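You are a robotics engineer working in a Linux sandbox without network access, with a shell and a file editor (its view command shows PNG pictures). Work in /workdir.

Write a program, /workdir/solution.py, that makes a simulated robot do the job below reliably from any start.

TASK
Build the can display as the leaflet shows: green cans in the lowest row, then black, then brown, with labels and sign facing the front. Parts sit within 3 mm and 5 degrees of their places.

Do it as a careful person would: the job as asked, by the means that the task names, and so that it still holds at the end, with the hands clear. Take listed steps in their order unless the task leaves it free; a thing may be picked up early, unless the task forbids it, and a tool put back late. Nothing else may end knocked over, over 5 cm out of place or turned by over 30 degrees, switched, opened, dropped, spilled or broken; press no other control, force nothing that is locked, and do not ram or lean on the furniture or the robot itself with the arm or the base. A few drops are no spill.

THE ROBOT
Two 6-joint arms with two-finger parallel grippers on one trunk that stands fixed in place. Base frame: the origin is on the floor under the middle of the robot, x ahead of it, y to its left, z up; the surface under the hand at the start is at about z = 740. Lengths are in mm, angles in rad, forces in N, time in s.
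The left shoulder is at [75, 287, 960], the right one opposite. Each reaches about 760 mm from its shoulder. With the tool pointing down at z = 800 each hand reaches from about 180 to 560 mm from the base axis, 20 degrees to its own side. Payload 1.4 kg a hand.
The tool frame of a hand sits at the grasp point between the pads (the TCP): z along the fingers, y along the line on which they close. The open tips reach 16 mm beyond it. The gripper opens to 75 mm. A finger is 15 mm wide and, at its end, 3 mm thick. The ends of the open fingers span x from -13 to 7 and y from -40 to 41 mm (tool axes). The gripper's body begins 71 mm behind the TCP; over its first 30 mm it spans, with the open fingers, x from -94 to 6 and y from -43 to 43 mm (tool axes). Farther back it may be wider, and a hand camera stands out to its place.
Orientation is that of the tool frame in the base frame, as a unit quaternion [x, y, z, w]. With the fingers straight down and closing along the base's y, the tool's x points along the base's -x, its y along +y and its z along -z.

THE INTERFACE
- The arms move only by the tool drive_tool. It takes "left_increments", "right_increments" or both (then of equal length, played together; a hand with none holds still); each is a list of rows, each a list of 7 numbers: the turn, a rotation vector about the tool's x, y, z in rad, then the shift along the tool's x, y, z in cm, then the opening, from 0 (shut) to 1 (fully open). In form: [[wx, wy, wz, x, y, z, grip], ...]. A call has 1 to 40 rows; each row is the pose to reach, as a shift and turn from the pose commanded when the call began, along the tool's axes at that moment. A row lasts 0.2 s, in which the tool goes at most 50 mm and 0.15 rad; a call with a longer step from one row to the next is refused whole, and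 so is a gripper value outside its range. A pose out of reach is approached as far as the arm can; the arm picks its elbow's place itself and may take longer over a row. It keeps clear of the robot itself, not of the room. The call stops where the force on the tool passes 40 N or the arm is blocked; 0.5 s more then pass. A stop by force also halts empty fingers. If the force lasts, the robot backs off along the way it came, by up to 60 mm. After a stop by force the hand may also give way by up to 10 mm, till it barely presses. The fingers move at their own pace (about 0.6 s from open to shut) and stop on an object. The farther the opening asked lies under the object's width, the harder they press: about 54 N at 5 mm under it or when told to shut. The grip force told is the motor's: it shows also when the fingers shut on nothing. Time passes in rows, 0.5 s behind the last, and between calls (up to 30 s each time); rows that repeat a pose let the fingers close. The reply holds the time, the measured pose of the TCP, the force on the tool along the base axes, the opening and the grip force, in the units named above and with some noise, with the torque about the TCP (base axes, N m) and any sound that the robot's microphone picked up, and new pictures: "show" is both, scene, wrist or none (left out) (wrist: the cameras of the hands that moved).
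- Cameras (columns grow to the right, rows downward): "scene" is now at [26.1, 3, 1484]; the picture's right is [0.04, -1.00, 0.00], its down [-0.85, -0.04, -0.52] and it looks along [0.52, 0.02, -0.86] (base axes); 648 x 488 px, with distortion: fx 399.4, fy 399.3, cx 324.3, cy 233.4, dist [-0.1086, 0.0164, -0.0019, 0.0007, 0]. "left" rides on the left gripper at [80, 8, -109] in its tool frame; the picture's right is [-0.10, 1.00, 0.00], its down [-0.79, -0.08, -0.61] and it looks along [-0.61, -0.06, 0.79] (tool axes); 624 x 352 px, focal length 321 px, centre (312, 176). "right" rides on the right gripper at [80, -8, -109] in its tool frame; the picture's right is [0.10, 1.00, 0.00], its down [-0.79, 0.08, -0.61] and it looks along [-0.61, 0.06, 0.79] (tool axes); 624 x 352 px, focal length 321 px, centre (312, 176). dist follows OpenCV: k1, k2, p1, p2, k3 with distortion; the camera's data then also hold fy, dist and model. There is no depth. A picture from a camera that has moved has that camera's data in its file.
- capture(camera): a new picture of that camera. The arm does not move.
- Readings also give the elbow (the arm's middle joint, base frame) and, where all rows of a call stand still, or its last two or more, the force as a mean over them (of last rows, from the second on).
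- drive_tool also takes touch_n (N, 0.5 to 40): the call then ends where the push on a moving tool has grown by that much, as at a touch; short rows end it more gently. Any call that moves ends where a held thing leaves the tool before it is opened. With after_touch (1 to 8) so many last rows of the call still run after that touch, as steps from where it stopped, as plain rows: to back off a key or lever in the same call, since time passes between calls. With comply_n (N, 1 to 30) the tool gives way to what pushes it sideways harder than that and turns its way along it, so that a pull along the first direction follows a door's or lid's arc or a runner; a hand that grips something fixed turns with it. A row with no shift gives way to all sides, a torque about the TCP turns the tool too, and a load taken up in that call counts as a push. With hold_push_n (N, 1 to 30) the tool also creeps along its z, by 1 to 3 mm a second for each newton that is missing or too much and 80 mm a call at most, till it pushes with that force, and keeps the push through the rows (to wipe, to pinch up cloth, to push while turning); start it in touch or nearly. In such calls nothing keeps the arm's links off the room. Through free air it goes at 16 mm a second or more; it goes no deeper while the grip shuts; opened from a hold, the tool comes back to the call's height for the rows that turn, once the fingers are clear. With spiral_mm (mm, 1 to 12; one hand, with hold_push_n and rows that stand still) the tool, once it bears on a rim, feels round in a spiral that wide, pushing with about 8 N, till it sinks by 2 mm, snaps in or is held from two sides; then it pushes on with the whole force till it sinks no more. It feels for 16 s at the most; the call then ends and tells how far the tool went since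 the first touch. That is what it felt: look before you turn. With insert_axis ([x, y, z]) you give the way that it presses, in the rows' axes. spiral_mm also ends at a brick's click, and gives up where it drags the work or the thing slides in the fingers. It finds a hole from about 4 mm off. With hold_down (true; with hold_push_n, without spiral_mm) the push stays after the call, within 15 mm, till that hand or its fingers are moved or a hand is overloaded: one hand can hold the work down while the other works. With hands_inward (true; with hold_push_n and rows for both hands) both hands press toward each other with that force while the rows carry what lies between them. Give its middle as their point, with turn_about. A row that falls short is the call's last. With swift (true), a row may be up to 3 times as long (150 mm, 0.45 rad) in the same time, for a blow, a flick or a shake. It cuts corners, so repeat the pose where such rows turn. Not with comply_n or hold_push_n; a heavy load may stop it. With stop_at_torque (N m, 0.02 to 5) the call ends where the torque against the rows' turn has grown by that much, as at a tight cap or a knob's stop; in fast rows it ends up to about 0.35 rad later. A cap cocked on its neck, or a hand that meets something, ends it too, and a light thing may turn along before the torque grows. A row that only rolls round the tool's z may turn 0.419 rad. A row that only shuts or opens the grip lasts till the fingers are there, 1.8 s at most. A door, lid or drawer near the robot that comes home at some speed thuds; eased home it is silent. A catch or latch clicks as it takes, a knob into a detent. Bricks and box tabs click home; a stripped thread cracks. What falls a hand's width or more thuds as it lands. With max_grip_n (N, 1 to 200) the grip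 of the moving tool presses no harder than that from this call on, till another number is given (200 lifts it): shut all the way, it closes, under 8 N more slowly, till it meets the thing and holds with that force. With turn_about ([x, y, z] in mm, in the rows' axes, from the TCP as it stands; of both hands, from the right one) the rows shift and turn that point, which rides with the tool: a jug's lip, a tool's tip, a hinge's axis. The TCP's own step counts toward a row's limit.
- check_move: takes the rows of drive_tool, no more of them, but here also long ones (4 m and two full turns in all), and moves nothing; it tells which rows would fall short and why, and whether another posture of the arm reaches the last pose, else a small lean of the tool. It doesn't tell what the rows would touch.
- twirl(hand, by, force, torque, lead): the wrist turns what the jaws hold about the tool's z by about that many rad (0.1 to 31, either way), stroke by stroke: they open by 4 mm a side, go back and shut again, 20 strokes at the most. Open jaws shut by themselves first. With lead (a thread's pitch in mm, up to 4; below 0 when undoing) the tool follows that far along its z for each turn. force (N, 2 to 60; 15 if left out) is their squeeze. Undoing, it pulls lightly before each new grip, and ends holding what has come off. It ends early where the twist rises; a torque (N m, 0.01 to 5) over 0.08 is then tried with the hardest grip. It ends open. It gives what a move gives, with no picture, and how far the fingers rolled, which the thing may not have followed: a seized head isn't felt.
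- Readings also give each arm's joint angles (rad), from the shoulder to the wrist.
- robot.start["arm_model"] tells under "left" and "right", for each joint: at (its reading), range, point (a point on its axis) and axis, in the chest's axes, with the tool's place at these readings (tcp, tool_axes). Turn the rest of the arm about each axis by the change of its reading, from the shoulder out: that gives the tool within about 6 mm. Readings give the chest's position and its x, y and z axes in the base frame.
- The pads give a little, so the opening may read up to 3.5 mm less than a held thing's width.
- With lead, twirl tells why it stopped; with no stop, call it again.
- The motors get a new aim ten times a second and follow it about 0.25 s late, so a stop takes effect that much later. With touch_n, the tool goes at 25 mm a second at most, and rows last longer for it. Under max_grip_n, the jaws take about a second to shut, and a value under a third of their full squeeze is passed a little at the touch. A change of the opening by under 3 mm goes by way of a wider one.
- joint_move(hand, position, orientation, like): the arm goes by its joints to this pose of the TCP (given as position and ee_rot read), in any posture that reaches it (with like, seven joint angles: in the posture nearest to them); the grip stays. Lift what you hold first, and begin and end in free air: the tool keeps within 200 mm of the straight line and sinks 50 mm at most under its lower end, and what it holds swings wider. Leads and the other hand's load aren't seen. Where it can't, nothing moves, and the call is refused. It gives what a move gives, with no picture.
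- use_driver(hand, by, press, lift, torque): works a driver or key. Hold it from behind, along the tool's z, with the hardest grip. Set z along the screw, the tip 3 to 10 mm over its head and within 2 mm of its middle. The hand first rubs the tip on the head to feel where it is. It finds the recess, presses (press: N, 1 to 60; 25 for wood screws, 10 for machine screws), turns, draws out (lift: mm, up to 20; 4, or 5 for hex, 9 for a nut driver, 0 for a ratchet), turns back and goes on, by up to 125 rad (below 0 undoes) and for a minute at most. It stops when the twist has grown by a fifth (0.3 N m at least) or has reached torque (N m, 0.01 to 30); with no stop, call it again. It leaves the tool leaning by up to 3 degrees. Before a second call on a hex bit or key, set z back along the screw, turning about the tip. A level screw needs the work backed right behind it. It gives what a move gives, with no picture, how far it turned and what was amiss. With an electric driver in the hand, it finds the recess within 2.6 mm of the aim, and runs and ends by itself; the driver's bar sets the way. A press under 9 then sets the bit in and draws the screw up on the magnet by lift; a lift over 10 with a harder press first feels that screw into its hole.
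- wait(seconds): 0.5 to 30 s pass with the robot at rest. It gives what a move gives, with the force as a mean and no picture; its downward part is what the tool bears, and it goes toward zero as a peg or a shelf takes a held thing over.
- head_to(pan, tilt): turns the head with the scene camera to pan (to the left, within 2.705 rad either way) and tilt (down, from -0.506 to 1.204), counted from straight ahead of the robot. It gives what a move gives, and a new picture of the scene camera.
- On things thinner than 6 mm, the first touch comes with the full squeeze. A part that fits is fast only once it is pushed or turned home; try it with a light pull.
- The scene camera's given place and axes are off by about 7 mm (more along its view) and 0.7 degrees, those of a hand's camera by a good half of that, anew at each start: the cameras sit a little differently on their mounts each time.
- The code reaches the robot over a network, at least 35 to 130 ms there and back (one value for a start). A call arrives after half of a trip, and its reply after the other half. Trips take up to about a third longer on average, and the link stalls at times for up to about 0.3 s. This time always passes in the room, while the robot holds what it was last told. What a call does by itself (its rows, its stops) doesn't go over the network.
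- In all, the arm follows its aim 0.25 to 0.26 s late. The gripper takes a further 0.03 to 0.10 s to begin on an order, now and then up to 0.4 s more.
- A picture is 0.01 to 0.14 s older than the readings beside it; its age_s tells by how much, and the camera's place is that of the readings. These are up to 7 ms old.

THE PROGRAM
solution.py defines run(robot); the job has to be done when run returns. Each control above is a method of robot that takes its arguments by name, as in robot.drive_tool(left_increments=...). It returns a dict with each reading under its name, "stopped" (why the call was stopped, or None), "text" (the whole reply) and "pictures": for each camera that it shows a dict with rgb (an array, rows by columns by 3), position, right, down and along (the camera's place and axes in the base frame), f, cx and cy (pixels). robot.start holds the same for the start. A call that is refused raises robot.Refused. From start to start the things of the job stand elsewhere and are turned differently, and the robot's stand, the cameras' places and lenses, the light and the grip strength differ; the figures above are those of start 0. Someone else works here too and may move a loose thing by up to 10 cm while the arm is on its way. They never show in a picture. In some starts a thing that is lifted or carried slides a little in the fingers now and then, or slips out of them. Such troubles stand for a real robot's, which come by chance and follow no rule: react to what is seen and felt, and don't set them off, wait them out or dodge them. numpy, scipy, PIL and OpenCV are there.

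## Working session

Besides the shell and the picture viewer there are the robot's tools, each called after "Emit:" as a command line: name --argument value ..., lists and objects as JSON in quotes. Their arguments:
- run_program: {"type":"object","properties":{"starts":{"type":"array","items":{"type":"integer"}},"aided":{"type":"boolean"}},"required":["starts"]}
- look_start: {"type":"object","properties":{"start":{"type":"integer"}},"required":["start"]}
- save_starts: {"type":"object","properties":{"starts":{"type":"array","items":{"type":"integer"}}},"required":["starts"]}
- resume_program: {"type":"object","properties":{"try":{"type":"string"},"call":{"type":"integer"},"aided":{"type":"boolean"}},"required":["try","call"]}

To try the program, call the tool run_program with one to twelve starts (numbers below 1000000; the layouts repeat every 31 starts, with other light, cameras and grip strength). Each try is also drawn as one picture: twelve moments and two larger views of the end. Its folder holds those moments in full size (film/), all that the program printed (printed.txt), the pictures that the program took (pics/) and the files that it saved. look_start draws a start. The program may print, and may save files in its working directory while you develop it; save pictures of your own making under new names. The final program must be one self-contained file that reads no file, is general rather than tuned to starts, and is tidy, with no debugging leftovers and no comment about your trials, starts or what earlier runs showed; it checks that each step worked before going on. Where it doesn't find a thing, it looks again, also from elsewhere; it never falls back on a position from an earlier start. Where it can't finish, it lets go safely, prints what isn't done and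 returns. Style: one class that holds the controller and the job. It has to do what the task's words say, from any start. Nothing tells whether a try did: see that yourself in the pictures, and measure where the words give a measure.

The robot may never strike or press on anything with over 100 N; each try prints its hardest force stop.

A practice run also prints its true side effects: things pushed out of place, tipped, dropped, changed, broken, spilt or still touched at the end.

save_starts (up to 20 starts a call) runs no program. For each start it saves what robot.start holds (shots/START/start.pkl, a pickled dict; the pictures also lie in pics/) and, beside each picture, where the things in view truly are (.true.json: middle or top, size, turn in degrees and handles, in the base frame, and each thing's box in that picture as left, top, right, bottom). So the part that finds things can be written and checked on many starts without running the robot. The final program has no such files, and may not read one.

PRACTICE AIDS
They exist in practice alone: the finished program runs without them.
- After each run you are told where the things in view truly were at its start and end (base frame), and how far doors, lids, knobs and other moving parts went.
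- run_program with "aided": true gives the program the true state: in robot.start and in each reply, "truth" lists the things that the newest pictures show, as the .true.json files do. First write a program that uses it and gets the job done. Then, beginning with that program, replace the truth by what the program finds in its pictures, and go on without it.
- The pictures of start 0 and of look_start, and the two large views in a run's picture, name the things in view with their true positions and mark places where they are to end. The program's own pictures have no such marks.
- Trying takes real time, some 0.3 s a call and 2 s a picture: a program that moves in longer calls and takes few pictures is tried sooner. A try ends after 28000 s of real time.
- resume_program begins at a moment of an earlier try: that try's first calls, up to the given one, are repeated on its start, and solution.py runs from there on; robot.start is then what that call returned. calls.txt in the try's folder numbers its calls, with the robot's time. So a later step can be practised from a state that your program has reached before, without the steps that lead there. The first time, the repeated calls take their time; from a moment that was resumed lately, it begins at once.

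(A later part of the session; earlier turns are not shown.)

```bash
cd /workdir; cat src/f_move.py
```

```text
    # ---- moving an arm

    def joints_for(self, hand, tools):
        """The true joint angles for these poses of the tool, and how far (rad) they keep from the limits."""
        errors = self.errors(hand)
        joints, elbow = solve_arm(hand.arm, inverse(self.root(hand)) @ tools @ inverse(nudge(errors[SLACK])))
        return joints, np.minimum(self.leeway(hand, joints), elbow - LEAST_BEND)

    def leeway(self, hand, joints):
        read = joints - (error_terms(hand.arm, joints, 0.0) * self.errors(hand)[ERRORS]).sum(axis=-2)
        return np.minimum(read - hand.arm.limits[:, 0], hand.arm.limits[:, 1] - read).min(axis=-1) - 0.05

    def load_lag(self, hand, joints, wrench=None):
        """How far the joints give way under what the hand holds and under a force and moment on it."""
        frames, load = link_frames(hand.arm, joints), np.zeros_like(joints)
        if wrench is not None:
            load += torques(hand.arm, frames, 6, NONE, wrench[..., None, :3])
            load += (joint_axes(hand.arm, frames)[0] * wrench[..., None, 3:]).sum(axis=-1)
        if hand.held is not None:
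            shape = hand.held.shape
            load += torques(hand.arm, frames, 6, apply(hand.held.pose, shape.middle), -9.81 * shape.kg * EZ)
        return load / STIFFNESS

    def aims_for(self, hand, path, wrench=None):
        """The commands under which the joints truly take this path, against friction and load."""
        last, ways = self.true_joints(hand), []
        for joints in path:
            moves = np.abs(joints - last) > 0.002
            hand.way, last = np.where(moves, joints > last, hand.way), np.where(moves, joints, last)
            ways.append(hand.way)
        lag, read = hand.lags[np.array(ways), range(6)] + self.load_lag(hand, path, wrench), path
        for _ in range(2):
            read = path - (error_terms(hand.arm, read, lag) * self.errors(hand)[ERRORS]).sum(axis=-2)
        return read - lag

    def drive(self, hand, aims, grips=None):
        """Plays joint commands as rows of drive_tool."""
        def tool_at(joints):
            return shift(*hand.arm.root) @ link_frames(hand.arm, joints)[6]

        rows, last, grip = [], hand.aim, hand.grip
        for aim, next_grip in zip(aims, grips or [hand.grip] * len(aims)):
            aim = np.clip(aim, hand.arm.limits[:, 0] + 0.005, hand.arm.limits[:, 1] - 0.005)
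            step = offset(tool_at(last), tool_at(aim))
            count = int(max(norm(step[:3]) / 47, norm(step[3:]) / 0.142)) + 1
            rows += [(last + (aim - last) * (i + 1) / count, grip if i + 1 < count else next_grip) for i in range(count)]
            last, grip = aim, next_grip
        for first in range(0, len(rows), 40):
            chunk, increments = rows[first:first + 40], []
            for aim, grip in chunk:
                step = offset(hand.command, tool_at(aim))
                increments.append([float(value) for value in (*step[3:], *step[:3] / 10, grip / FULL_OPENING)])
            reply = self.robot.drive_tool(**{hand.name + '_increments': increments})
            hand.aim, hand.grip = chunk[-1]
            hand.command = tool_at(hand.aim)
            self.take_readings(reply)
            if reply.get('stopped'):
                raise RuntimeError(f"the {hand.name} arm stopped: {reply['stopped']}")
            if 'out of reach' in reply['text']:
                self.regain_command(hand, reply)
                raise RuntimeError(f'the {hand.name} arm fell short')

    def regain_command(self, hand, reply):
        """After a row that fell short the commanded pose is unknown, so a known one is set by joint_move."""
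        hand.aim, hand.command = hand.joints, shift(*hand.arm.root) @ link_frames(hand.arm, hand.joints)[6]
        for away in (0, 10, 25):
            tool = shift(away, 0, away) @ hand.command
            try:
                moved = self.robot.joint_move(hand=hand.name, position=tool[:3, 3].tolist(),
                                              orientation=Rotation.from_matrix(tool[:3, :3]).as_quat().tolist(),
                                              like=list(reply[hand.name + '_joint angles']))
            except self.robot.Refused:
                continue
            hand.aim, hand.command = solve_arm(hand.arm, shift(*-hand.arm.root) @ tool)[0], tool
            return self.take_readings(moved)

    def follow(self, hand, path, free=True):
        """Takes the joints along a path. In free air, the lag at its end tells their friction."""
        self.drive(hand, self.aims_for(hand, np.array(path)))
        if free:
            now, usual = (hand.way, range(6)), FRICTION_LAG[hand.way, range(6)]
            lag = hand.joints - hand.aim - self.load_lag(hand, hand.joints)
            hand.lags[now] += 0.7 * (np.clip(lag, usual - 0.025, usual + 0.025) - hand.lags[now])

    def glide(self, hand, tools, step=8.0, free=True):
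        """Takes the tool straight from pose to pose, so many mm in a row."""
        way = [self.where(hand)]
        for tool in tools:
            way += between(way[-1], tool, step, step / 130)
        joints, leeway = self.joints_for(hand, np.array(way[1:]))
        if leeway.min() < -0.06:
            raise RuntimeError(f'the {hand.name} arm cannot reach that far')
        self.follow(hand, joints, free)

    def press(self, hand, tools, pushes, toe):
        """Like a slow glide, while the point toe of the tool's frame pushes with these forces."""
        way, forces = [self.where(hand)], [NONE]
        for tool, push in zip(tools, pushes):
            count = max(len(between(way[-1], tool, 2.5, 0.02)), int(norm(push - forces[-1]) / 0.35) + 1)
            way += [way[-1] @ nudge(offset(way[-1], tool) * (i + 1) / count) for i in range(count)]
            forces += list(np.linspace(forces[-1], push, count + 1)[1:])
        way, forces = np.array(way[1:]), -np.array(forces[1:])
        path = self.joints_for(hand, way)[0]
        self.drive(hand, self.aims_for(hand, path, np.c_[forces, np.cross(way[:, :3, :3] @ toe, forces)]))

    def settle(self, hand, tool, within):
        """Corrects the tool's pose till it is within so many mm, on a lever of 100 mm for turns."""
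        for _ in range(4):
            miss = offset(self.where(hand), tool)
            if max(norm(miss[:3]), 100 * norm(miss[3:])) < within:
                break
            self.glide(hand, [tool])

    def set_grip(self, hand, opening):
        """Moves the fingers, after taking the strain out of the joints."""
        if abs(opening - hand.grip) > 0.5:
            self.drive(hand, [hand.joints] * 3, [hand.grip, opening, opening])

    # ---- finding a way

    def obstacles(self, *without):
        """All solids but the table, the parts in a hand and those named."""
        skip = {part.number for part in (*without, *(hand.held for hand in self.hands)) if part is not None}
        return self.in_room(self.room.solids + self.room.rest) + solids_of(TRUNK, shift()) + self.solids(
            [part for part in self.parts if part.number not in skip and not part.lost])

    def clearance(self, hand, joints, solids):
        """How far the arm and what it holds keep from the table, the solids and the other arm."""
        frames = self.links(hand, joints)
        centres, radii = arm_balls(frames, hand.opening)
        if hand.held is not None:
            hull = apply(hand.held.pose, hand.held.shape.hull)
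            centres = np.concatenate([centres, apply(frames[:, 6], hull)], axis=1)
            radii = np.concatenate([radii, np.zeros(len(hull))])
        gaps = np.minimum(distances(centres, solids), centres[..., Z] - TABLE)
        other = self.other(hand)
        middles, sizes = self.balls(other)
        middles, sizes = middles[FINGERS - 1::2], sizes[FINGERS - 1::2] + 25
        gaps = np.minimum(gaps, (norm(centres[:, :, None] - middles) - sizes).min(axis=2))
        return (gaps - radii).min(axis=1)

    def other(self, hand):
        return self.left if hand is self.right else self.right

    def route(self, hand, goal, solids):
        """A chain of postures to the goal: short, well clear of everything, and low under a load."""
        wanted = 24 + min(self.unsureness(hand), 20)
        ends = np.array([self.true_joints(hand), goal])
        tools = self.links(hand, np.linspace(*ends, 4))[:, 6]
        lifts = [shift(-back, 0, up) @ tools for up in (15, 40, 80, 130, 200) for back in (0, up / 2, up)]
        lifted, leeway = self.joints_for(hand, np.vstack(lifts))
        shares = self.random.uniform(-0.1, 1.1, (40, 1))
        strays = ends[0] + shares * (ends[1] - ends[0]) + self.random.normal((0, -0.15, 0, 0, 0, 0), 0.25, (40, 6))
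        nodes = np.vstack([lifted[leeway > 0], strays[self.leeway(hand, strays) > 0]])
        nodes = np.vstack([ends, nodes[self.clearance(hand, nodes, solids) > 8]])
        marks, end_gaps = self.marks(hand, nodes), self.clearance(hand, ends, solids)
        lengths = norm(marks[:, None] - marks).max(axis=2) + 100 * np.abs(nodes[:, None] - nodes).max(axis=2)
        high = 1 + np.maximum(marks[:, 0, Z] - TABLE - 100, 0) / (1000 if hand.held is None else 400)
        plain = lengths * (high[:, None] + high) / 2 + 40
        costs, tried = 1.5 * plain, np.zeros(plain.shape, bool)

        def cheapest(table):
            before, chain = dijkstra(table, indices=0, return_predecessors=True)[1], [1]
            while chain[0] > 0:
                chain.insert(0, before[chain[0]])
            return chain if chain[0] == 0 else []

        for _ in range(600):
            chain = cheapest(costs)
            untried = [(a, b) for a, b in zip(chain, chain[1:]) if not tried[a, b]]
            for a, b in untried:
                joints = np.linspace(nodes[a], nodes[b], int(lengths[a, b] / 16) + 3)
                gaps = self.clearance(hand, joints, solids)
                away = norm(self.marks(hand, joints)[:, None] - marks[:2]).max(axis=2)
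                short = np.minimum((end_gaps + away / 4).min(axis=1), wanted) - gaps
                passable = (gaps > np.minimum((end_gaps - 2 + away / 30).min(axis=1), 6)).all()
                costs[a, b] = costs[b, a] = passable * plain[a, b] * (1 + np.mean(np.maximum(short, 0) ** 2) / 20)
                tried[a, b] = tried[b, a] = True
                if not passable:
                    break
            if not untried:
                break
        chain = cheapest(costs * tried)
        if not chain:
            raise RuntimeError(f'no clear way for the {hand.name} arm')
        return nodes[chain]

    def unsureness(self, hand):
        return np.sqrt(np.trace(self.doubt(self.room, hand)[:3, :3]))

    def marks(self, hand, joints):
        """Three points that ride with the tool, to measure how far apart postures are."""
        return apply(self.links(hand, joints)[:, 6], [(0, 0, 0), (90, 0, -110), (0, 90, 0)])

    def travel(self, hand, tool):
        """Takes the tool to a pose by a clear way, gently at each corner and where the way is tight."""
        solids, path = self.obstacles(), []
        chain = self.route(hand, self.joints_for(hand, tool)[0], solids)
        for a, b in zip(chain, chain[1:]):
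            joints = np.linspace(a, b, 25)
            tools = self.links(hand, joints)[:, 6]
            steps = np.array([offset(*pair) for pair in zip(tools, tools[1:])])
            steps = np.maximum(norm(steps[:, :3]), 300 * norm(steps[:, 3:])) + 1e-6
            ramp = np.minimum(np.cumsum(steps), np.cumsum(steps[::-1])[::-1])
            pace = np.clip(self.clearance(hand, joints[1:], solids), 12, 36 if hand.held is None else 30)
            rows = np.append(0, np.cumsum(steps / np.minimum(pace, 6 + 3 * np.sqrt(ramp))))
            shares = np.interp(np.linspace(0, rows[-1], int(rows[-1]) + 2)[1:], rows, np.linspace(0, 1, 25))
            path += [a + (b - a) * share for share in shares]
        self.follow(hand, path)

    def park(self, hand):
        """Brings a hand out of the head's sight and the other arm's way."""
        tool = shift(240, 360 * hand.side, 1080) @ spin(Z, 0.3 * hand.side) @ spin(Y, -0.6) @ DOWN
        if norm(self.where(hand)[:3, 3] - tool[:3, 3]) > 60:
            self.travel(hand, tool)

    def peek(self, hand, points, normal=None, count=1):
        """Looks at some points through a hand's camera, from where it sees the most of them."""
        middle = points.mean(axis=0)
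        heading = np.arctan2(*(middle - hand.arm.root)[1::-1])
        sight = hand.mount[:3, :3] @ unit((0, -0.2, 1))
        tools = np.array([shift(*middle) @ spin(Z, heading + turn * RAD) @ spin(Y, -tilt * RAD) @ DOWN
                          @ shift(*-hand.mount[:3, 3] - far * sight)
                          for turn in range(-100, 101, 20) for tilt in range(-30, 50, 15) for far in (260, 330, 400)])
        joints, leeway = self.joints_for(hand, tools)
        solids = self.obstacles()
        usable = (leeway > 0.05) & (self.clearance(hand, joints, solids) > 30 + min(self.unsureness(hand), 25))
        tools, joints = tools[usable], joints[usable]
        merits, (centres, radii) = np.zeros(len(tools)), self.balls(self.other(hand))
        for i, camera in enumerate(tools @ hand.mount):
            eye = camera[:3, 3]
            shown = in_picture(hand.field, apply(inverse(camera), points))
            shown &= ~behind_solids(eye, points, solids, -1) & ~behind_balls(eye, points, centres, radii)
            facing = 1.0 if normal is None else np.maximum(unit(eye - points) @ normal - 0.2, 0)
            merits[i] = np.mean(shown * facing / np.sqrt(norm(eye - points)))
        merits *= self.random.uniform(0.85, 1, len(tools)) / (1 + 0.15 * joints[:, 5] ** 2)
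        view = None
        for _ in range(count if merits.any() else 0):
            away = norm(self.marks(hand, joints) - self.marks(hand, hand.joints[None])).max(axis=1)
            best = tools[np.argmax(merits / (1 + away / 1500))]
            self.travel(hand, best)
            view = self.look(hand)
            merits *= np.minimum(norm(tools[:, :3, :3] - best[:3, :3]).max(axis=1), 0.5)
        return view
```

```bash
cd /workdir; cat src/g_plan.py
```

```text
    # ---- planning: grasps, free spots and the base's way

    def loose(self, *kinds):
        return [part for part in self.of_kind(*kinds) if part.place is None and not part.lost]

    def grasp_costs(self, hand, part, t, among=None, solids=None, placing=False):
        """What each grasp of a part costs with the part at t; infinite if the hand cannot take it."""
        grasps = GRASPS[part.shape.kind]
        costs = np.full(len(grasps.costs), np.inf)
        chosen = np.arange(len(costs)) if among is None else np.flatnonzero(np.isfinite(among))
        tools = t @ grasps.tools[chosen]
        lifted = t @ (over_place(part.shape.kind) if placing else shift(z=LIFT)) @ grasps.tools[chosen]
        joints, leeway = self.joints_for(hand, np.array([tools, backed(tools, HOVER / 2), backed(tools), lifted]))
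        leeway = leeway.min(axis=0)
        chosen, joints, leeway = chosen[leeway > 0.02], joints[:, leeway > 0.02], leeway[leeway > 0.02]
        if len(chosen):
            openings = np.minimum(grasps.openings, grasps.widths + 12) if placing else grasps.openings
            centres, radii = arm_balls(self.links(hand, joints[:3]), openings[chosen])
            gaps = distances(centres, self.obstacles(part) if solids is None else solids)
            body = centres[..., FINGERS:, :]
            own = np.minimum(distances(body, solids_of(part.shape.boxes, t, part.shape.round)), body[..., Z] - TABLE)
            gaps[..., FINGERS:] = np.minimum(gaps[..., FINGERS:], own) - 3
            gaps = (gaps - radii).min(axis=(0, 2))
            strain = 0.12 / (leeway + 0.04) + 8 / np.maximum(gaps, 1) + 0.5 * np.abs(joints[0, :, 4] - np.pi / 2) ** 2
            costs[chosen] = np.where(gaps > 1.5, grasps.costs[chosen] + strain, np.inf)
        return costs

    def plan(self, part, goals, for_good):
        """The cheapest way to take a part straight to one of the goals: (cost, hand, grasp, goal)."""
        best = (np.inf, None, None, None)
        for hand in self.hands:
            here = self.grasp_costs(hand, part, self.where(part))
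            if for_good:
                here[GRASPS[part.shape.kind].costs >= WEB_COST] = np.inf
            for goal in goals:
                total = here + self.grasp_costs(hand, part, goal, here, placing=True)
                if total.min() < best[0]:
                    best = (total.min(), hand, total.argmin(), goal)
        return best

    def free_spots(self, part, zone):
        """Poses where a part would stand clear of the others and of a zone. A panel stays in its groove."""
        here, step, count = self.where(part), 2.5, 30000
        if part.shape.pale:
            return np.array([self.where(self.room) @ part.home @ shift(x) for x in range(-60, 61, 10)])
        grid = np.stack(np.meshgrid(np.arange(150, 850, step), np.arange(-600, 700, step), TABLE + 10, indexing='ij'), axis=-1)[:, :, 0]
        local = apply(inverse(self.where(self.room)), grid)
        others = self.solids([other for other in self.known(*STOCK) if other is not part and other is not self.base])
        space = np.min([distances(grid, others + self.in_room(self.room.rest)) - (26 if part.shape.round else 18),
                        distances(grid, zone) - 3, distances(grid, self.in_room(self.room.solids)) - 4,
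                        local[..., X] - self.room.front - 8], axis=0)
        spots = spin(Z, self.random.uniform(-np.pi, np.pi, count))
        spots[:, :3, 3] = self.random.uniform((240, -480, TABLE), (680, 560, TABLE), (count, 3))
        near = self.random.normal(0, (60, 40, 0.3), (count * 2 // 3, 3)) * self.random.uniform(0.2, 1.5, (count * 2 // 3, 1))
        spots[:len(near), :2, 3] = here[:2, 3] + near[:, :2]
        if not part.shape.round:
            spots[:len(near), :2, :2] = spin(Z, yaw_of(here) + near[:, 2])[:, :2, :2]
        for point in part.shape.hull:
            cells = np.round((apply(spots, [point])[:, 0, :2] - grid[0, 0, :2]) / step).astype(int)
            spots = spots[space[tuple(np.clip(cells, 0, np.array(space.shape) - 1).T)] > 0]
        return spots

    def find_spot(self, part, zone, goals=None):
        """A free spot that a part can be taken to, and from which it can go on to a goal if any are given."""
        grasps, start = GRASPS[part.shape.kind], self.where(part)
        here = [self.grasp_costs(hand, part, start) for hand in self.hands]
        there = [np.min([self.grasp_costs(hand, part, goal, placing=True) for goal in goals], axis=0) if goals
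                 else np.zeros_like(grasps.costs) for hand in self.hands]
        there = np.where(grasps.costs < WEB_COST, there, np.inf)
        if np.isinf(here).all() or np.isinf(there).all():
            return np.inf, None
        spots = self.free_spots(part, zone)
        moved = norm(spots[:, :3, 3] - start[:3, 3]) + (0 if part.shape.round else 60) * norm(spots[:, :3, X] - start[:3, X])
        reach = np.min([norm(spots[:, :2, 3] - hand.arm.root[:2]) for hand in self.hands], axis=0)
        effort = (moved + 3 * np.maximum(reach - 450, 0)) / 100
        order = np.argsort(effort + self.random.exponential(0.3, len(spots)))
        solids, found = self.obstacles(part), []
        for i in np.concatenate([order[:20], order[20:400:10], order[400::max(len(order) // 40, 1)]]):
            costs = [self.grasp_costs(hand, part, spots[i], np.minimum(a, b), solids) for hand, a, b in zip(self.hands, here, there)]
            total = np.min(np.add(here, costs)) + np.min(there + costs) + effort[i]
            if np.isfinite(total):
                found.append((total, spots[i]))
            if len(found) == 8:
                break
        return min(found, key=lambda entry: entry[0], default=(np.inf, None))

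    def in_zone(self, zone):
        return [part for part in self.loose('long row', 'short row', 'can')
                if distances(apply(self.where(part), part.shape.hull), zone).min() < 0]

    def plan_clearing(self, zone):
        """The moves, as (part, spot), that empty a zone, or None."""
        waiting, moves = self.in_zone(zone), []
        real = [(part, part.pose) for part in waiting]
        while waiting:
            found = ((part, self.find_spot(part, zone)[1]) for part in waiting)
            part, spot = next(((part, spot) for part, spot in found if spot is not None), (None, None))
            if part is None:
                break
            part.pose = spot
            waiting.remove(part)
            moves.append((part, spot))
        for part, t in real:
            part.pose = t
        return None if waiting else moves

    def zone_for(self, part):
        """The room that a hand needs to take a part that others hem in."""
        solids, best = self.obstacles(*self.loose('long row', 'short row', 'can')), (np.inf, None)
        for hand in self.hands:
            costs = self.grasp_costs(hand, part, self.where(part), solids=solids)
            for grasp in np.argsort(costs)[:min(30, np.isfinite(costs).sum())]:
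                tool = self.where(part) @ GRASPS[part.shape.kind].tools[grasp]
                zone = solids_of([((-45, -48, -70), (10, 48, TIP)), ((55, -30, -150), (118, 30, -88))], tool)
                best = min(best, (costs[grasp] + 5 * len(self.in_zone(zone)), zone), key=lambda entry: entry[0])
        return best[1]

    def base_ways(self, margin):
        """Ways, as lists of poses, on which the base can slide to its place and face the robot."""
        base = self.base
        fixed = self.obstacles(base, *self.of_kind('long row', 'short row'))
        start = self.where(base)
        (x0, y0), yaw = start[:2, 3], yaw_of(start)

        def gap(poses):
            return distances(apply(np.array(poses), base.shape.hull), fixed).min()

        def rightmost(x, yaws, least):
            return next((y for y in np.arange(BASE_SPOT[Y], 330, 3.0) if gap([flat(x, y, a) for a in yaws]) > least), None)

        near = max(BASE_SPOT[X], apply(self.where(self.room), (self.room.front, 100, TABLE))[X] + 122)
        end, turn = rightmost(near, [FACING], 16), wrap(FACING - yaw)
        ways = []
        for turn in [turn] + [turn - np.sign(turn) * 2 * np.pi] * int(abs(turn) > 2.7):
            for x in near + np.array([0, 40, 80, 120]):
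                y = rightmost(x, yaw + turn * np.linspace(0, 1, 25), margin)
                for first in ([], [(x0, y, yaw)], [(x, y0, yaw)]) if None not in (y, end) else ():
                    stops = np.array([(x0, y0, yaw), *first, (x, y, yaw), (x, y, yaw + turn), (near, end, yaw + turn)])
                    way = [flat(*stop) for a, b in zip(stops, stops[1:])
                           for stop in np.linspace(a, b, int(norm((b - a) * (1, 1, 170)) / 12 + 1.8))[1:]]
                    if way and gap(way) > min(gap([start]) - 2, margin - 3, 12):
                        ways.append(way)
                        break
        return ways, None if end is None else flat(near, end, FACING)

    def plan_stroke(self, way):
        """The hand and grasp that take the base farthest along a way, and how many poses that is."""
        base = self.base
        solids, best = self.obstacles(base) + solids_of(TRUNK[:1], shift(45)), (-np.inf, None, None, 0)
        for hand in self.hands:
            alive = worst = self.grasp_costs(hand, base, self.where(base), solids=solids)
            last = None
            for count, t in enumerate(way, 1):
                rolls = self.joints_for(hand, t @ GRASPS['base'].tools)[0][:, 5]
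                alive = self.grasp_costs(hand, base, t, alive, solids)
                alive[(np.abs(rolls) > 1.85) | (np.abs(rolls - (rolls if last is None else last)) > 1)] = np.inf
                worst, last = np.maximum(worst, alive), rolls
                if np.isinf(worst).all():
                    break
                merit = count - 2 * worst.min() + 8 * (count == len(way))
                best = max(best, (merit, hand, worst.argmin(), count), key=lambda entry: entry[0])
        return best[1:]
```

```bash
cd /workdir; cat src/h_job.py src/z_run.py
```

```text
    # ---- finding the parts

    def survey(self):
        """Finds the room and all parts, and which way they face. This also calibrates both arms."""
        for hand in self.hands:
            self.park(hand)
        for pan, tilt in ((0.0, 1.02), (-0.35, 1.0), (0.35, 1.0), (0.0, 1.02)):
            self.turn_head(pan, tilt)
            view = self.look(self.head)
            self.discover(view)
            if pan == 0 and len(self.of_kind('base', 'side')) == 3:
                break
        else:
            raise RuntimeError('the base and its two sides were not found')
        self.map_room(view)
        self.base, = self.of_kind('base')
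        for place in self.places:
            place.parent = self.base
        self.look(self.head)
        for hand, kinds in ((self.right, ('base',)), (self.right, ('side', 'sign')), (self.right, ('can',)),
                            (self.left, ('long row', 'short row')), (self.left, ('base',))):
            for _ in range(5):
                self.forget_strays()
                found = self.known(*kinds)
                points = self.points_of(found) if found else np.array([(450.0, 330 * hand.side, TABLE)])
                wanting = sum(STOCK[kind] for kind in kinds) - len(found)
                self.park(self.other(hand))
                view = self.peek(hand, points + self.random.normal(0, 90 * bool(wanting), 3) * (1, 1, 0), count=1 if wanting else 2)
                if not wanting:
                    break
                self.discover(view or self.look(self.head))
        for part in self.of_kind('base', 'sign'):
            self.find_front(part)

    def forget_strays(self):
        """Takes cans and shelves for lost once they have twice not been where they should."""
        for part in self.loose('can', 'long row', 'short row'):
            part.lost = part.misses >= 2

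    def turn_head(self, pan, tilt):
        self.take_readings(self.robot.head_to(pan=pan, tilt=tilt))
        self.loosen(self.head, spread(1.0, 0.2))

    def map_room(self, view):
        """Notes the table's edges, the wall, the leaflet, the other goods and the panels' rest."""
        room, camera = self.room, self.where(view)
        room.parent, room.pose = Record(parent=None, pose=view.pose, slot=view.slot), inverse(camera)
        room.front, room.left, leaflet = find_room(view, camera)
        goods = min([self.where(can)[Y, 3] for can in self.of_kind('can')], default=-470.0)
        room.solids = solids_of([((-400, room.left + 10, 0), (1200, 1200, 2000)),
                                 ((150, -1000, 0), (900, goods - 46, TABLE + 28)),
                                 ((150, -1000, 0), (900, goods - 85, TABLE + 110))], shift())
        if leaflet is not None:
            room.solids += solids_of([((0, -LEAFLET_HALF, 0), (160, LEAFLET_HALF, LEAFLET_HEIGHT))], leaflet)
        panels = self.of_kind('side', 'sign')
        middle = min((self.where(side) for side in self.of_kind('side')), key=lambda t: t[Y, 3])
        room.rest = solids_of([((-90, -60, 0), (90, 60, 20))], flat(*middle[:2, 3], yaw_of(middle)))
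        for panel in panels:
            panel.home = self.where(panel)
            self.loosen(panel, spread((15, 1, 0), (0, 0, 0.5)))

    def points_of(self, parts):
        return np.vstack([apply(self.where(part), part.shape.hull[::3]) for part in parts])

    def find_front(self, part):
        """Looks at a part from one side and the other till its print has told which way it faces."""
        for attempt in range(6):
            if part.front > SURE_OF_FRONT:
                return
            t = self.where(part) @ spin(Z, np.pi * (attempt % 2))
            hand = self.hands[(attempt // 2 + int(t[Y, 3] - 200 * t[Y, Y] < 0)) % 2]
            self.park(self.other(hand))
            if part.shape.round:
                self.peek(hand, self.points_of([part]), unit(self.where(part)[:3, 3] - hand.arm.root) * (-1, -1, 0))
            else:
                self.peek(hand, apply(t, part.shape.marks), -t[:3, Y])

    def refind(self, view, part, reach):
        """Looks for a part that is not where it was, within so many mm. Tells whether it was found."""
        near = self.where(part)[:2, 3]
        floor = REST_FLOOR if part.shape.pale else TABLE
        for fit in self.search(view, part.shape, floor, np.maximum(near - reach, (150, -650)), np.minimum(near + reach, (820, 650)), 1, part):
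            if fit.share > 0.58:
                if part.shape.round or part.shape.symmetric:
                    period = 1e-6 if part.shape.round else np.pi
                    gap = yaw_of(self.where(part)) - yaw_of(fit.place)
                    turn = spin(Z, gap - wrap(gap, period))
                    fit.place, part.label, part.front = fit.place @ turn, 0 * part.label, 0.3 * part.front * part.shape.symmetric
                self.put(part, None, fit.place, self.standing_doubt(part.shape, 5, 3))
                part.lost = False
                fit = self.fit_part(view, part)
                if fit and fit.good:
                    self.take_fit(view, part, fit)
                    self.read_print(view, part)
                return True
        return False

    def check_room(self):
        """Looks from the head for loose parts that someone has moved."""
        view = self.look(self.head)
        for number in view.missed:
            if self.parts[number].parent is None:
                self.refind(view, self.parts[number], 130)
        return view

    def locate(self, part):
        """Makes sure where a part is, looking from one place after another and ever farther round."""
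        for attempt in range(6):
            if attempt % 3:
                hand = min(self.hands, key=lambda hand: abs(hand.arm.root[Y] - self.where(part)[Y, 3]))
                view = self.peek(hand, self.points_of([part]))
            else:
                for hand in self.hands:
                    self.park(hand)
                view = self.look(self.head)
            if view and (part.number in view.seen or self.refind(view, part, 130 if attempt < 3 else 700)):
                return
        part.lost = True
        raise RuntimeError(f'a {part.shape.kind} is not to be found')

    # ---- handling one part

    def reach_for(self, hand, part, grasp):
        """Brings the open fingers round a part, guided by the hand's camera, and shuts them on it."""
        grasps, planned = GRASPS[part.shape.kind], self.where(part)
        tool = grasps.tools[grasp]
        self.park(self.other(hand))
        self.set_grip(hand, grasps.openings[grasp])
        self.travel(hand, backed(planned @ tool))
        for far in (HOVER, 24.0) if part.shape.kind == 'base' else (HOVER, HOVER):
            view = self.look(hand)
            if part.number not in view.seen and not self.refind(view, part, 130):
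                self.locate(part)
                raise RuntimeError(f'a {part.shape.kind} was not where it had been')
            moved = offset(planned @ tool, self.where(part) @ tool)
            if norm(moved[:3]) > 30 or norm(moved[3:]) > 12 * RAD:
                raise RuntimeError(f'a {part.shape.kind} was not as it had been')
            above = backed(self.where(part) @ tool, far)
            if part.shape.kind != 'base' and norm(offset(self.where(hand), above)[:3]) < 5:
                break
            self.glide(hand, [above])
            self.settle(hand, above, 1.5)
        tool = self.where(part) @ tool
        self.glide(hand, [backed(tool, 18)], 12)
        self.glide(hand, [tool], 6, free=False)
        self.drive(hand, [hand.aim] * 3, [0.0] * 3)
        hand.width = hand.opening
        if not -5 < hand.opening - grasps.widths[grasp] < 3.5:
            self.set_grip(hand, grasps.openings[grasp])
            self.glide(hand, [backed(self.where(hand))], 12)
            self.loosen(part, self.standing_doubt(part.shape, 5, 4))
            raise RuntimeError(f'the fingers shut to {hand.width:.0f} mm, not on the {part.shape.kind}')

    def pick(self, hand, part, grasp, lift=LIFT):
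        self.reach_for(hand, part, grasp)
        tool, meant = self.relation(part, hand)[0], GRASPS[part.shape.kind].tools[grasp]
        across = unit(tool[:3, Y] * (1, 1, 0)) if part.shape.round else meant[:3, Y]
        centring = (meant - tool)[:3, 3] @ across * EY, np.cross(tool[:3, Y], across) @ tool[:3, :3]
        self.put(part, hand, inverse(tool @ nudge(np.concatenate(centring))), spread(0.6, 0.7))
        hand.held, part.label = part, 0.3 * part.label
        part.home = self.relation(self.room, part)[0]
        self.rise(hand, lift)
        self.watch(hand)

    def rise(self, hand, height):
        """Lifts the hand straight up, and again if what it holds has kept it back."""
        goal = shift(z=height) @ self.where(hand)
        for _ in range(4):
            self.glide(hand, [goal], 6)
            if self.where(hand)[Z, 3] > goal[Z, 3] - 4:
                break

    def watch(self, hand, *cameras):
        """Checks that a part is still in the fingers and sees how it sits there."""
        part = hand.held
        if hand.opening < hand.width - 3:
            self.attach(part, None)
            hand.held, part.lost = None, True
            raise RuntimeError(f'a {part.shape.kind} slipped out of the fingers')
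        for mm, degrees in ((1.5, 2.0), (7.0, 10.0)):
            slip = adjoint(inverse(part.pose)) * spread((mm, 0.1, mm), (degrees / 10, degrees, degrees / 10))
            self.covariance[np.ix_(part.slot, part.slot)] += slip @ slip.T
            if [camera for camera in (hand, *cameras) if part.number in self.look(camera).seen]:
                break

    def let_go(self, hand):
        """Opens the fingers, draws the hand back and sees how the part stands."""
        part = hand.held
        self.attach(part, None)
        hand.held = None
        self.set_grip(hand, min(hand.width + (13 if part.shape.round else 22), FULL_OPENING))
        self.glide(hand, [backed(self.where(hand))], 12)
        self.loosen(part, spread(2.0, 2.0))
        return self.look(hand)

    def set_down(self, hand, spot):
        part = hand.held
        self.travel(hand, shift(z=LIFT) @ spot @ inverse(part.pose))
        self.watch(hand)
        self.glide(hand, [shift(z=z) @ spot @ inverse(part.pose) for z in (6, -2)], 5, free=False)
        self.let_go(hand)
        if not part.shape.pale:
            self.lay_flat(part, 0.3)

    def shunt(self, part, spot):
        """Takes a part to another spot on the table."""
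        cost, hand, grasp, _ = self.plan(part, [spot], for_good=False)
        if np.isinf(cost):
            raise RuntimeError(f'a {part.shape.kind} cannot be moved aside')
        self.pick(hand, part, grasp, 2.0 if part.shape.pale else LIFT)
        if part.shape.pale:
            self.glide(hand, [shift(z=z) @ spot @ inverse(part.pose) for z in (2, -1)], free=False)
            self.let_go(hand)
        else:
            self.set_down(hand, spot)

    def miss(self, part, place):
        """How far a part's underside is beside and above its place (mm), and how far it is turned (degrees)."""
        t = inverse(place.pose) @ self.relation(place.parent, part)[0]
        feet = part.shape.hull[part.shape.hull[:, Z] < 0.5]
        off = apply(t @ spin(Z, -yaw_of(t)) if part.shape.round else t, feet) - feet
        return norm(off[:, :2]).max(), np.abs(off[:, Z]).max(), norm(offset(shift(), t)[3:]) / RAD

    def insert(self, hand, place):
        """Works the held part into its place, and tries again while it does not go home."""
        part, way = hand.held, WAYS_IN[place.kind]

        def tools(*poses):
            return [self.where(place.parent) @ place.pose @ t @ inverse(part.pose) for t in poses]

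        self.travel(hand, *tools(over_place(place.kind)))
        self.watch(hand, self.head)
        for attempt in range(7):
            stray = shift(*self.random.normal(0, min(0.4 * attempt, 1.5), 2))
            self.glide(hand, tools(stray @ way.poses[0]), 6)
            self.watch(hand)
            self.settle(hand, *tools(stray @ way.poses[0]), 1.0)
            axes = (self.where(place.parent) @ place.pose)[:3, :3]
            self.press(hand, tools(*stray @ way.poses), way.pushes @ axes.T, apply(part.pose, way.toe))
            self.loosen(self.base, spread((0.3, 0.3, 0), (0, 0, 0.1)))
            self.watch(hand, self.head)
            beside, above, _ = self.miss(part, place)
            if beside < 6 and above < ENGAGED[place.kind]:
                return
            self.rise(hand, tools(way.poses[0])[0][Z, 3] - self.where(hand)[Z, 3] + 6)
            self.watch(hand, self.head)
        raise RuntimeError(f'the {place.name} did not go in')

    # ---- the job

    def drag(self, hand, grasp, way):
        """Slides the pinched base along a way, watching how it turns in the fingers.

        The soft arm is asked for the table's friction and for what it falls behind on top.
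        """
        base = self.base
        pinch, poses = self.relation(base, hand)[0], np.array([self.where(base), *way])
        steps = np.array([(*(b - a)[:2, 3], wrap(yaw_of(b) - yaw_of(a)) * BASE_GYRATION) for a, b in zip(poses, poses[1:])])
        poses, rub = poses[1:], -BASE_DRAG * unit(steps)
        forces = rub * (1, 1, 0)
        moments = rub * EZ * BASE_GYRATION + np.cross((poses - poses @ pinch)[:, :3, 3], forces) * EZ
        slip, behind = shift(), np.zeros(6)
        self.attach(base, hand)
        try:
            for first in [*range(0, len(way), 3), len(way) - 1]:
                rows = slice(first, first + 3)
                path = self.joints_for(hand, poses[rows] @ slip @ pinch)[0]
                self.drive(hand, self.aims_for(hand, path, np.c_[forces, moments][rows]) + behind)
                behind = np.clip(behind + 0.5 * (path[-1] - self.true_joints(hand)), -0.2, 0.2)
                play = adjoint(shift(*pinch[:3, 3])) * spread((0.5, 2, 1), (1, 1, 3))
                self.covariance[np.ix_(base.slot, base.slot)] += play @ play.T
                seen = base.number in self.look(hand).seen
                self.lay_flat(base, 0.7)
                t = self.relation(base, hand)[0] @ inverse(pinch)
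                slip = flat(*t[:2, 3], yaw_of(t), 0)
                astray = norm(self.where(base)[:3, 3] - poses[rows][-1, :3, 3])
                if not seen or astray > 25 or abs(yaw_of(slip)) > 16 * RAD or hand.opening < hand.width - 3:
                    break
        finally:
            self.attach(base, None)
            self.set_grip(hand, GRASPS['base'].openings[grasp])
            self.glide(hand, [shift(z=HOVER) @ self.where(hand)], 12)
            t = self.where(base)
            self.put(base, None, flat(*t[:2, 3], yaw_of(t)), self.standing_doubt(base.shape, 6, 2.5))
        self.look(hand)

    def lay_flat(self, part, within):
        t = self.where(part)
        self.pin(None, part, flat(*t[:2, 3], yaw_of(t)), spread((FREE, FREE, within), (within, within, FREE)))

    def set_base(self):
        """One step towards a base that stands near and faces the robot. Tells whether it does."""
        if self.base.number not in self.check_room().seen:
            self.locate(self.base)
        options = []
        for margin, penalty in ((24, 0), (14, 0.8), (7, 3), (2, 6)):
            ways, end = self.base_ways(margin)
            if end is None:
                raise RuntimeError('there is no room for the base')
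            miss = offset(end, self.where(self.base))
            if norm(miss[:3]) < 25 and abs(miss[5]) < 3.5 * RAD:
                return True
            for way in ways:
                grown = self.base.shape.boxes + np.outer((-1, 1), (0.7 * margin,) * 3)
                zone = [solid for t in way[::-1] for solid in solids_of(grown, t)]
                options.append((len(self.in_zone(zone)) + len(way) / 25 + penalty, way, zone))
        for _, way, zone in sorted(options, key=lambda option: option[0]):
            moves = self.plan_clearing(zone + self.solids([self.base]))
            if moves is None:
                continue
            for part, spot in moves:
                self.shunt(part, spot)
            hand, grasp, count = self.plan_stroke(way)
            if count:
                self.reach_for(hand, self.base, grasp)
                self.drag(hand, grasp, way[:count])
                return False
        raise RuntimeError('the base cannot be turned')

    def fill(self, place):
        """One step towards a filled place. Tells whether it is filled."""
        self.check_room()
        for part in self.of_kind(place.kind):
            if part.lost:
                self.locate(part)
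        parts = [part for part in self.loose(place.kind) if place.colour is None or self.colour_of(part) == place.colour]
        if not parts:
            raise RuntimeError(f'no part is left for the {place.name}')
        goal = self.where(self.base) @ place.pose
        goals = [goal, goal @ spin(Z, np.pi)] if place.kind.endswith('row') else [goal]
        parts.sort(key=lambda part: norm(self.where(part)[:3, 3] - goal[:3, 3]))
        if place.kind == 'side' or norm(self.where(parts[0])[:3, 3] - goal[:3, 3]) < 35:
            parts = parts[:1]
        for part in parts if place.colour else ():
            self.find_front(part)
        plans = [(*self.plan(part, goals, for_good=True), part) for part in parts]
        cost, hand, grasp, end, part = min(plans, key=lambda plan: plan[0])
        if cost > GOOD_PLAN:
            spots = [(*self.find_spot(other, self.display_zone(), goals), other) for other in parts]
            detour, spot, other = min(spots, key=lambda entry: entry[0])
            if detour < 2 * cost - GOOD_PLAN:
                self.shunt(other, spot)
                return False
        if np.isinf(cost):
            self.make_way(parts)
            return False
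        self.pick(hand, part, grasp)
        self.turn_belief(part, yaw_of(inverse(end) @ goal))
        self.insert(hand, place)
        return self.accept(part, place, hand, self.let_go(hand))

    def display_zone(self):
        return solids_of([((-160, -200, 0), (160, 140, 200))], self.where(self.base))

    def make_way(self, parts):
        """Moves aside what keeps the hand from one of these parts."""
        for part in parts:
            zone = self.zone_for(part)
            for other in self.in_zone(zone) if zone else ():
                spot = None if other is part else self.find_spot(other, zone + self.display_zone())[1]
                if spot is not None:
                    return self.shunt(other, spot)
        raise RuntimeError(f'no {parts[0].shape.kind} is within reach')

    def accept(self, part, place, hand, view):
        """Takes a part to be in its place if the cameras show that it is."""
        for attempt in range(3):
            beside, above, turn = self.miss(part, place)
            if view and part.number in view.seen and beside < 4 and above < 2.5 and turn < 3.5:
                if place.colour and self.colour_of(part) != place.colour:
                    return False
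                place.part, part.place = part, place
                self.attach(part, self.base)
                play = spread((0.6, 0.6, 0.4), (0.4, 0.4, FREE if part.shape.round else 0.3))
                self.pin(self.base, part, place.pose, play)
                return True
            self.loosen(part, spread(1.5, 2.0) * (1 + attempt))
            view = self.peek(hand, self.points_of([part])) if attempt < 2 else None
        return False

    def free_hands(self):
        """Sets down what a hand still holds, where it can be taken again."""
        for hand in self.hands:
            part = hand.held
            if part is None:
                continue
            if part.shape.pale:
                self.insert(hand, Record(name='panel', kind='side', parent=self.room, pose=part.home))
                self.let_go(hand)
                continue
            spots = self.free_spots(part, self.display_zone())
            spots = spots[self.joints_for(hand, spots @ inverse(part.pose))[1] > 0.1][:300]
            above = self.joints_for(hand, shift(z=LIFT) @ spots @ inverse(part.pose))[0]
            self.set_down(hand, spots[self.clearance(hand, above, self.obstacles()).argmax()])

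    def persist(self, step, *arguments):
        """Repeats a step of the job till it tells that it is done."""
        for _ in range(ATTEMPTS):
            try:
                self.free_hands()
                if step(*arguments):
                    return
            except RuntimeError as setback:
                print('Setback:', setback)
        raise RuntimeError('too many attempts')

    def build(self):
        self.survey()
        self.persist(self.set_base)
        for place in self.places:
            self.persist(self.fill, place)
        for hand in self.hands:
            self.park(hand)


def run(robot):
    DisplayBuilder(robot).build()
```

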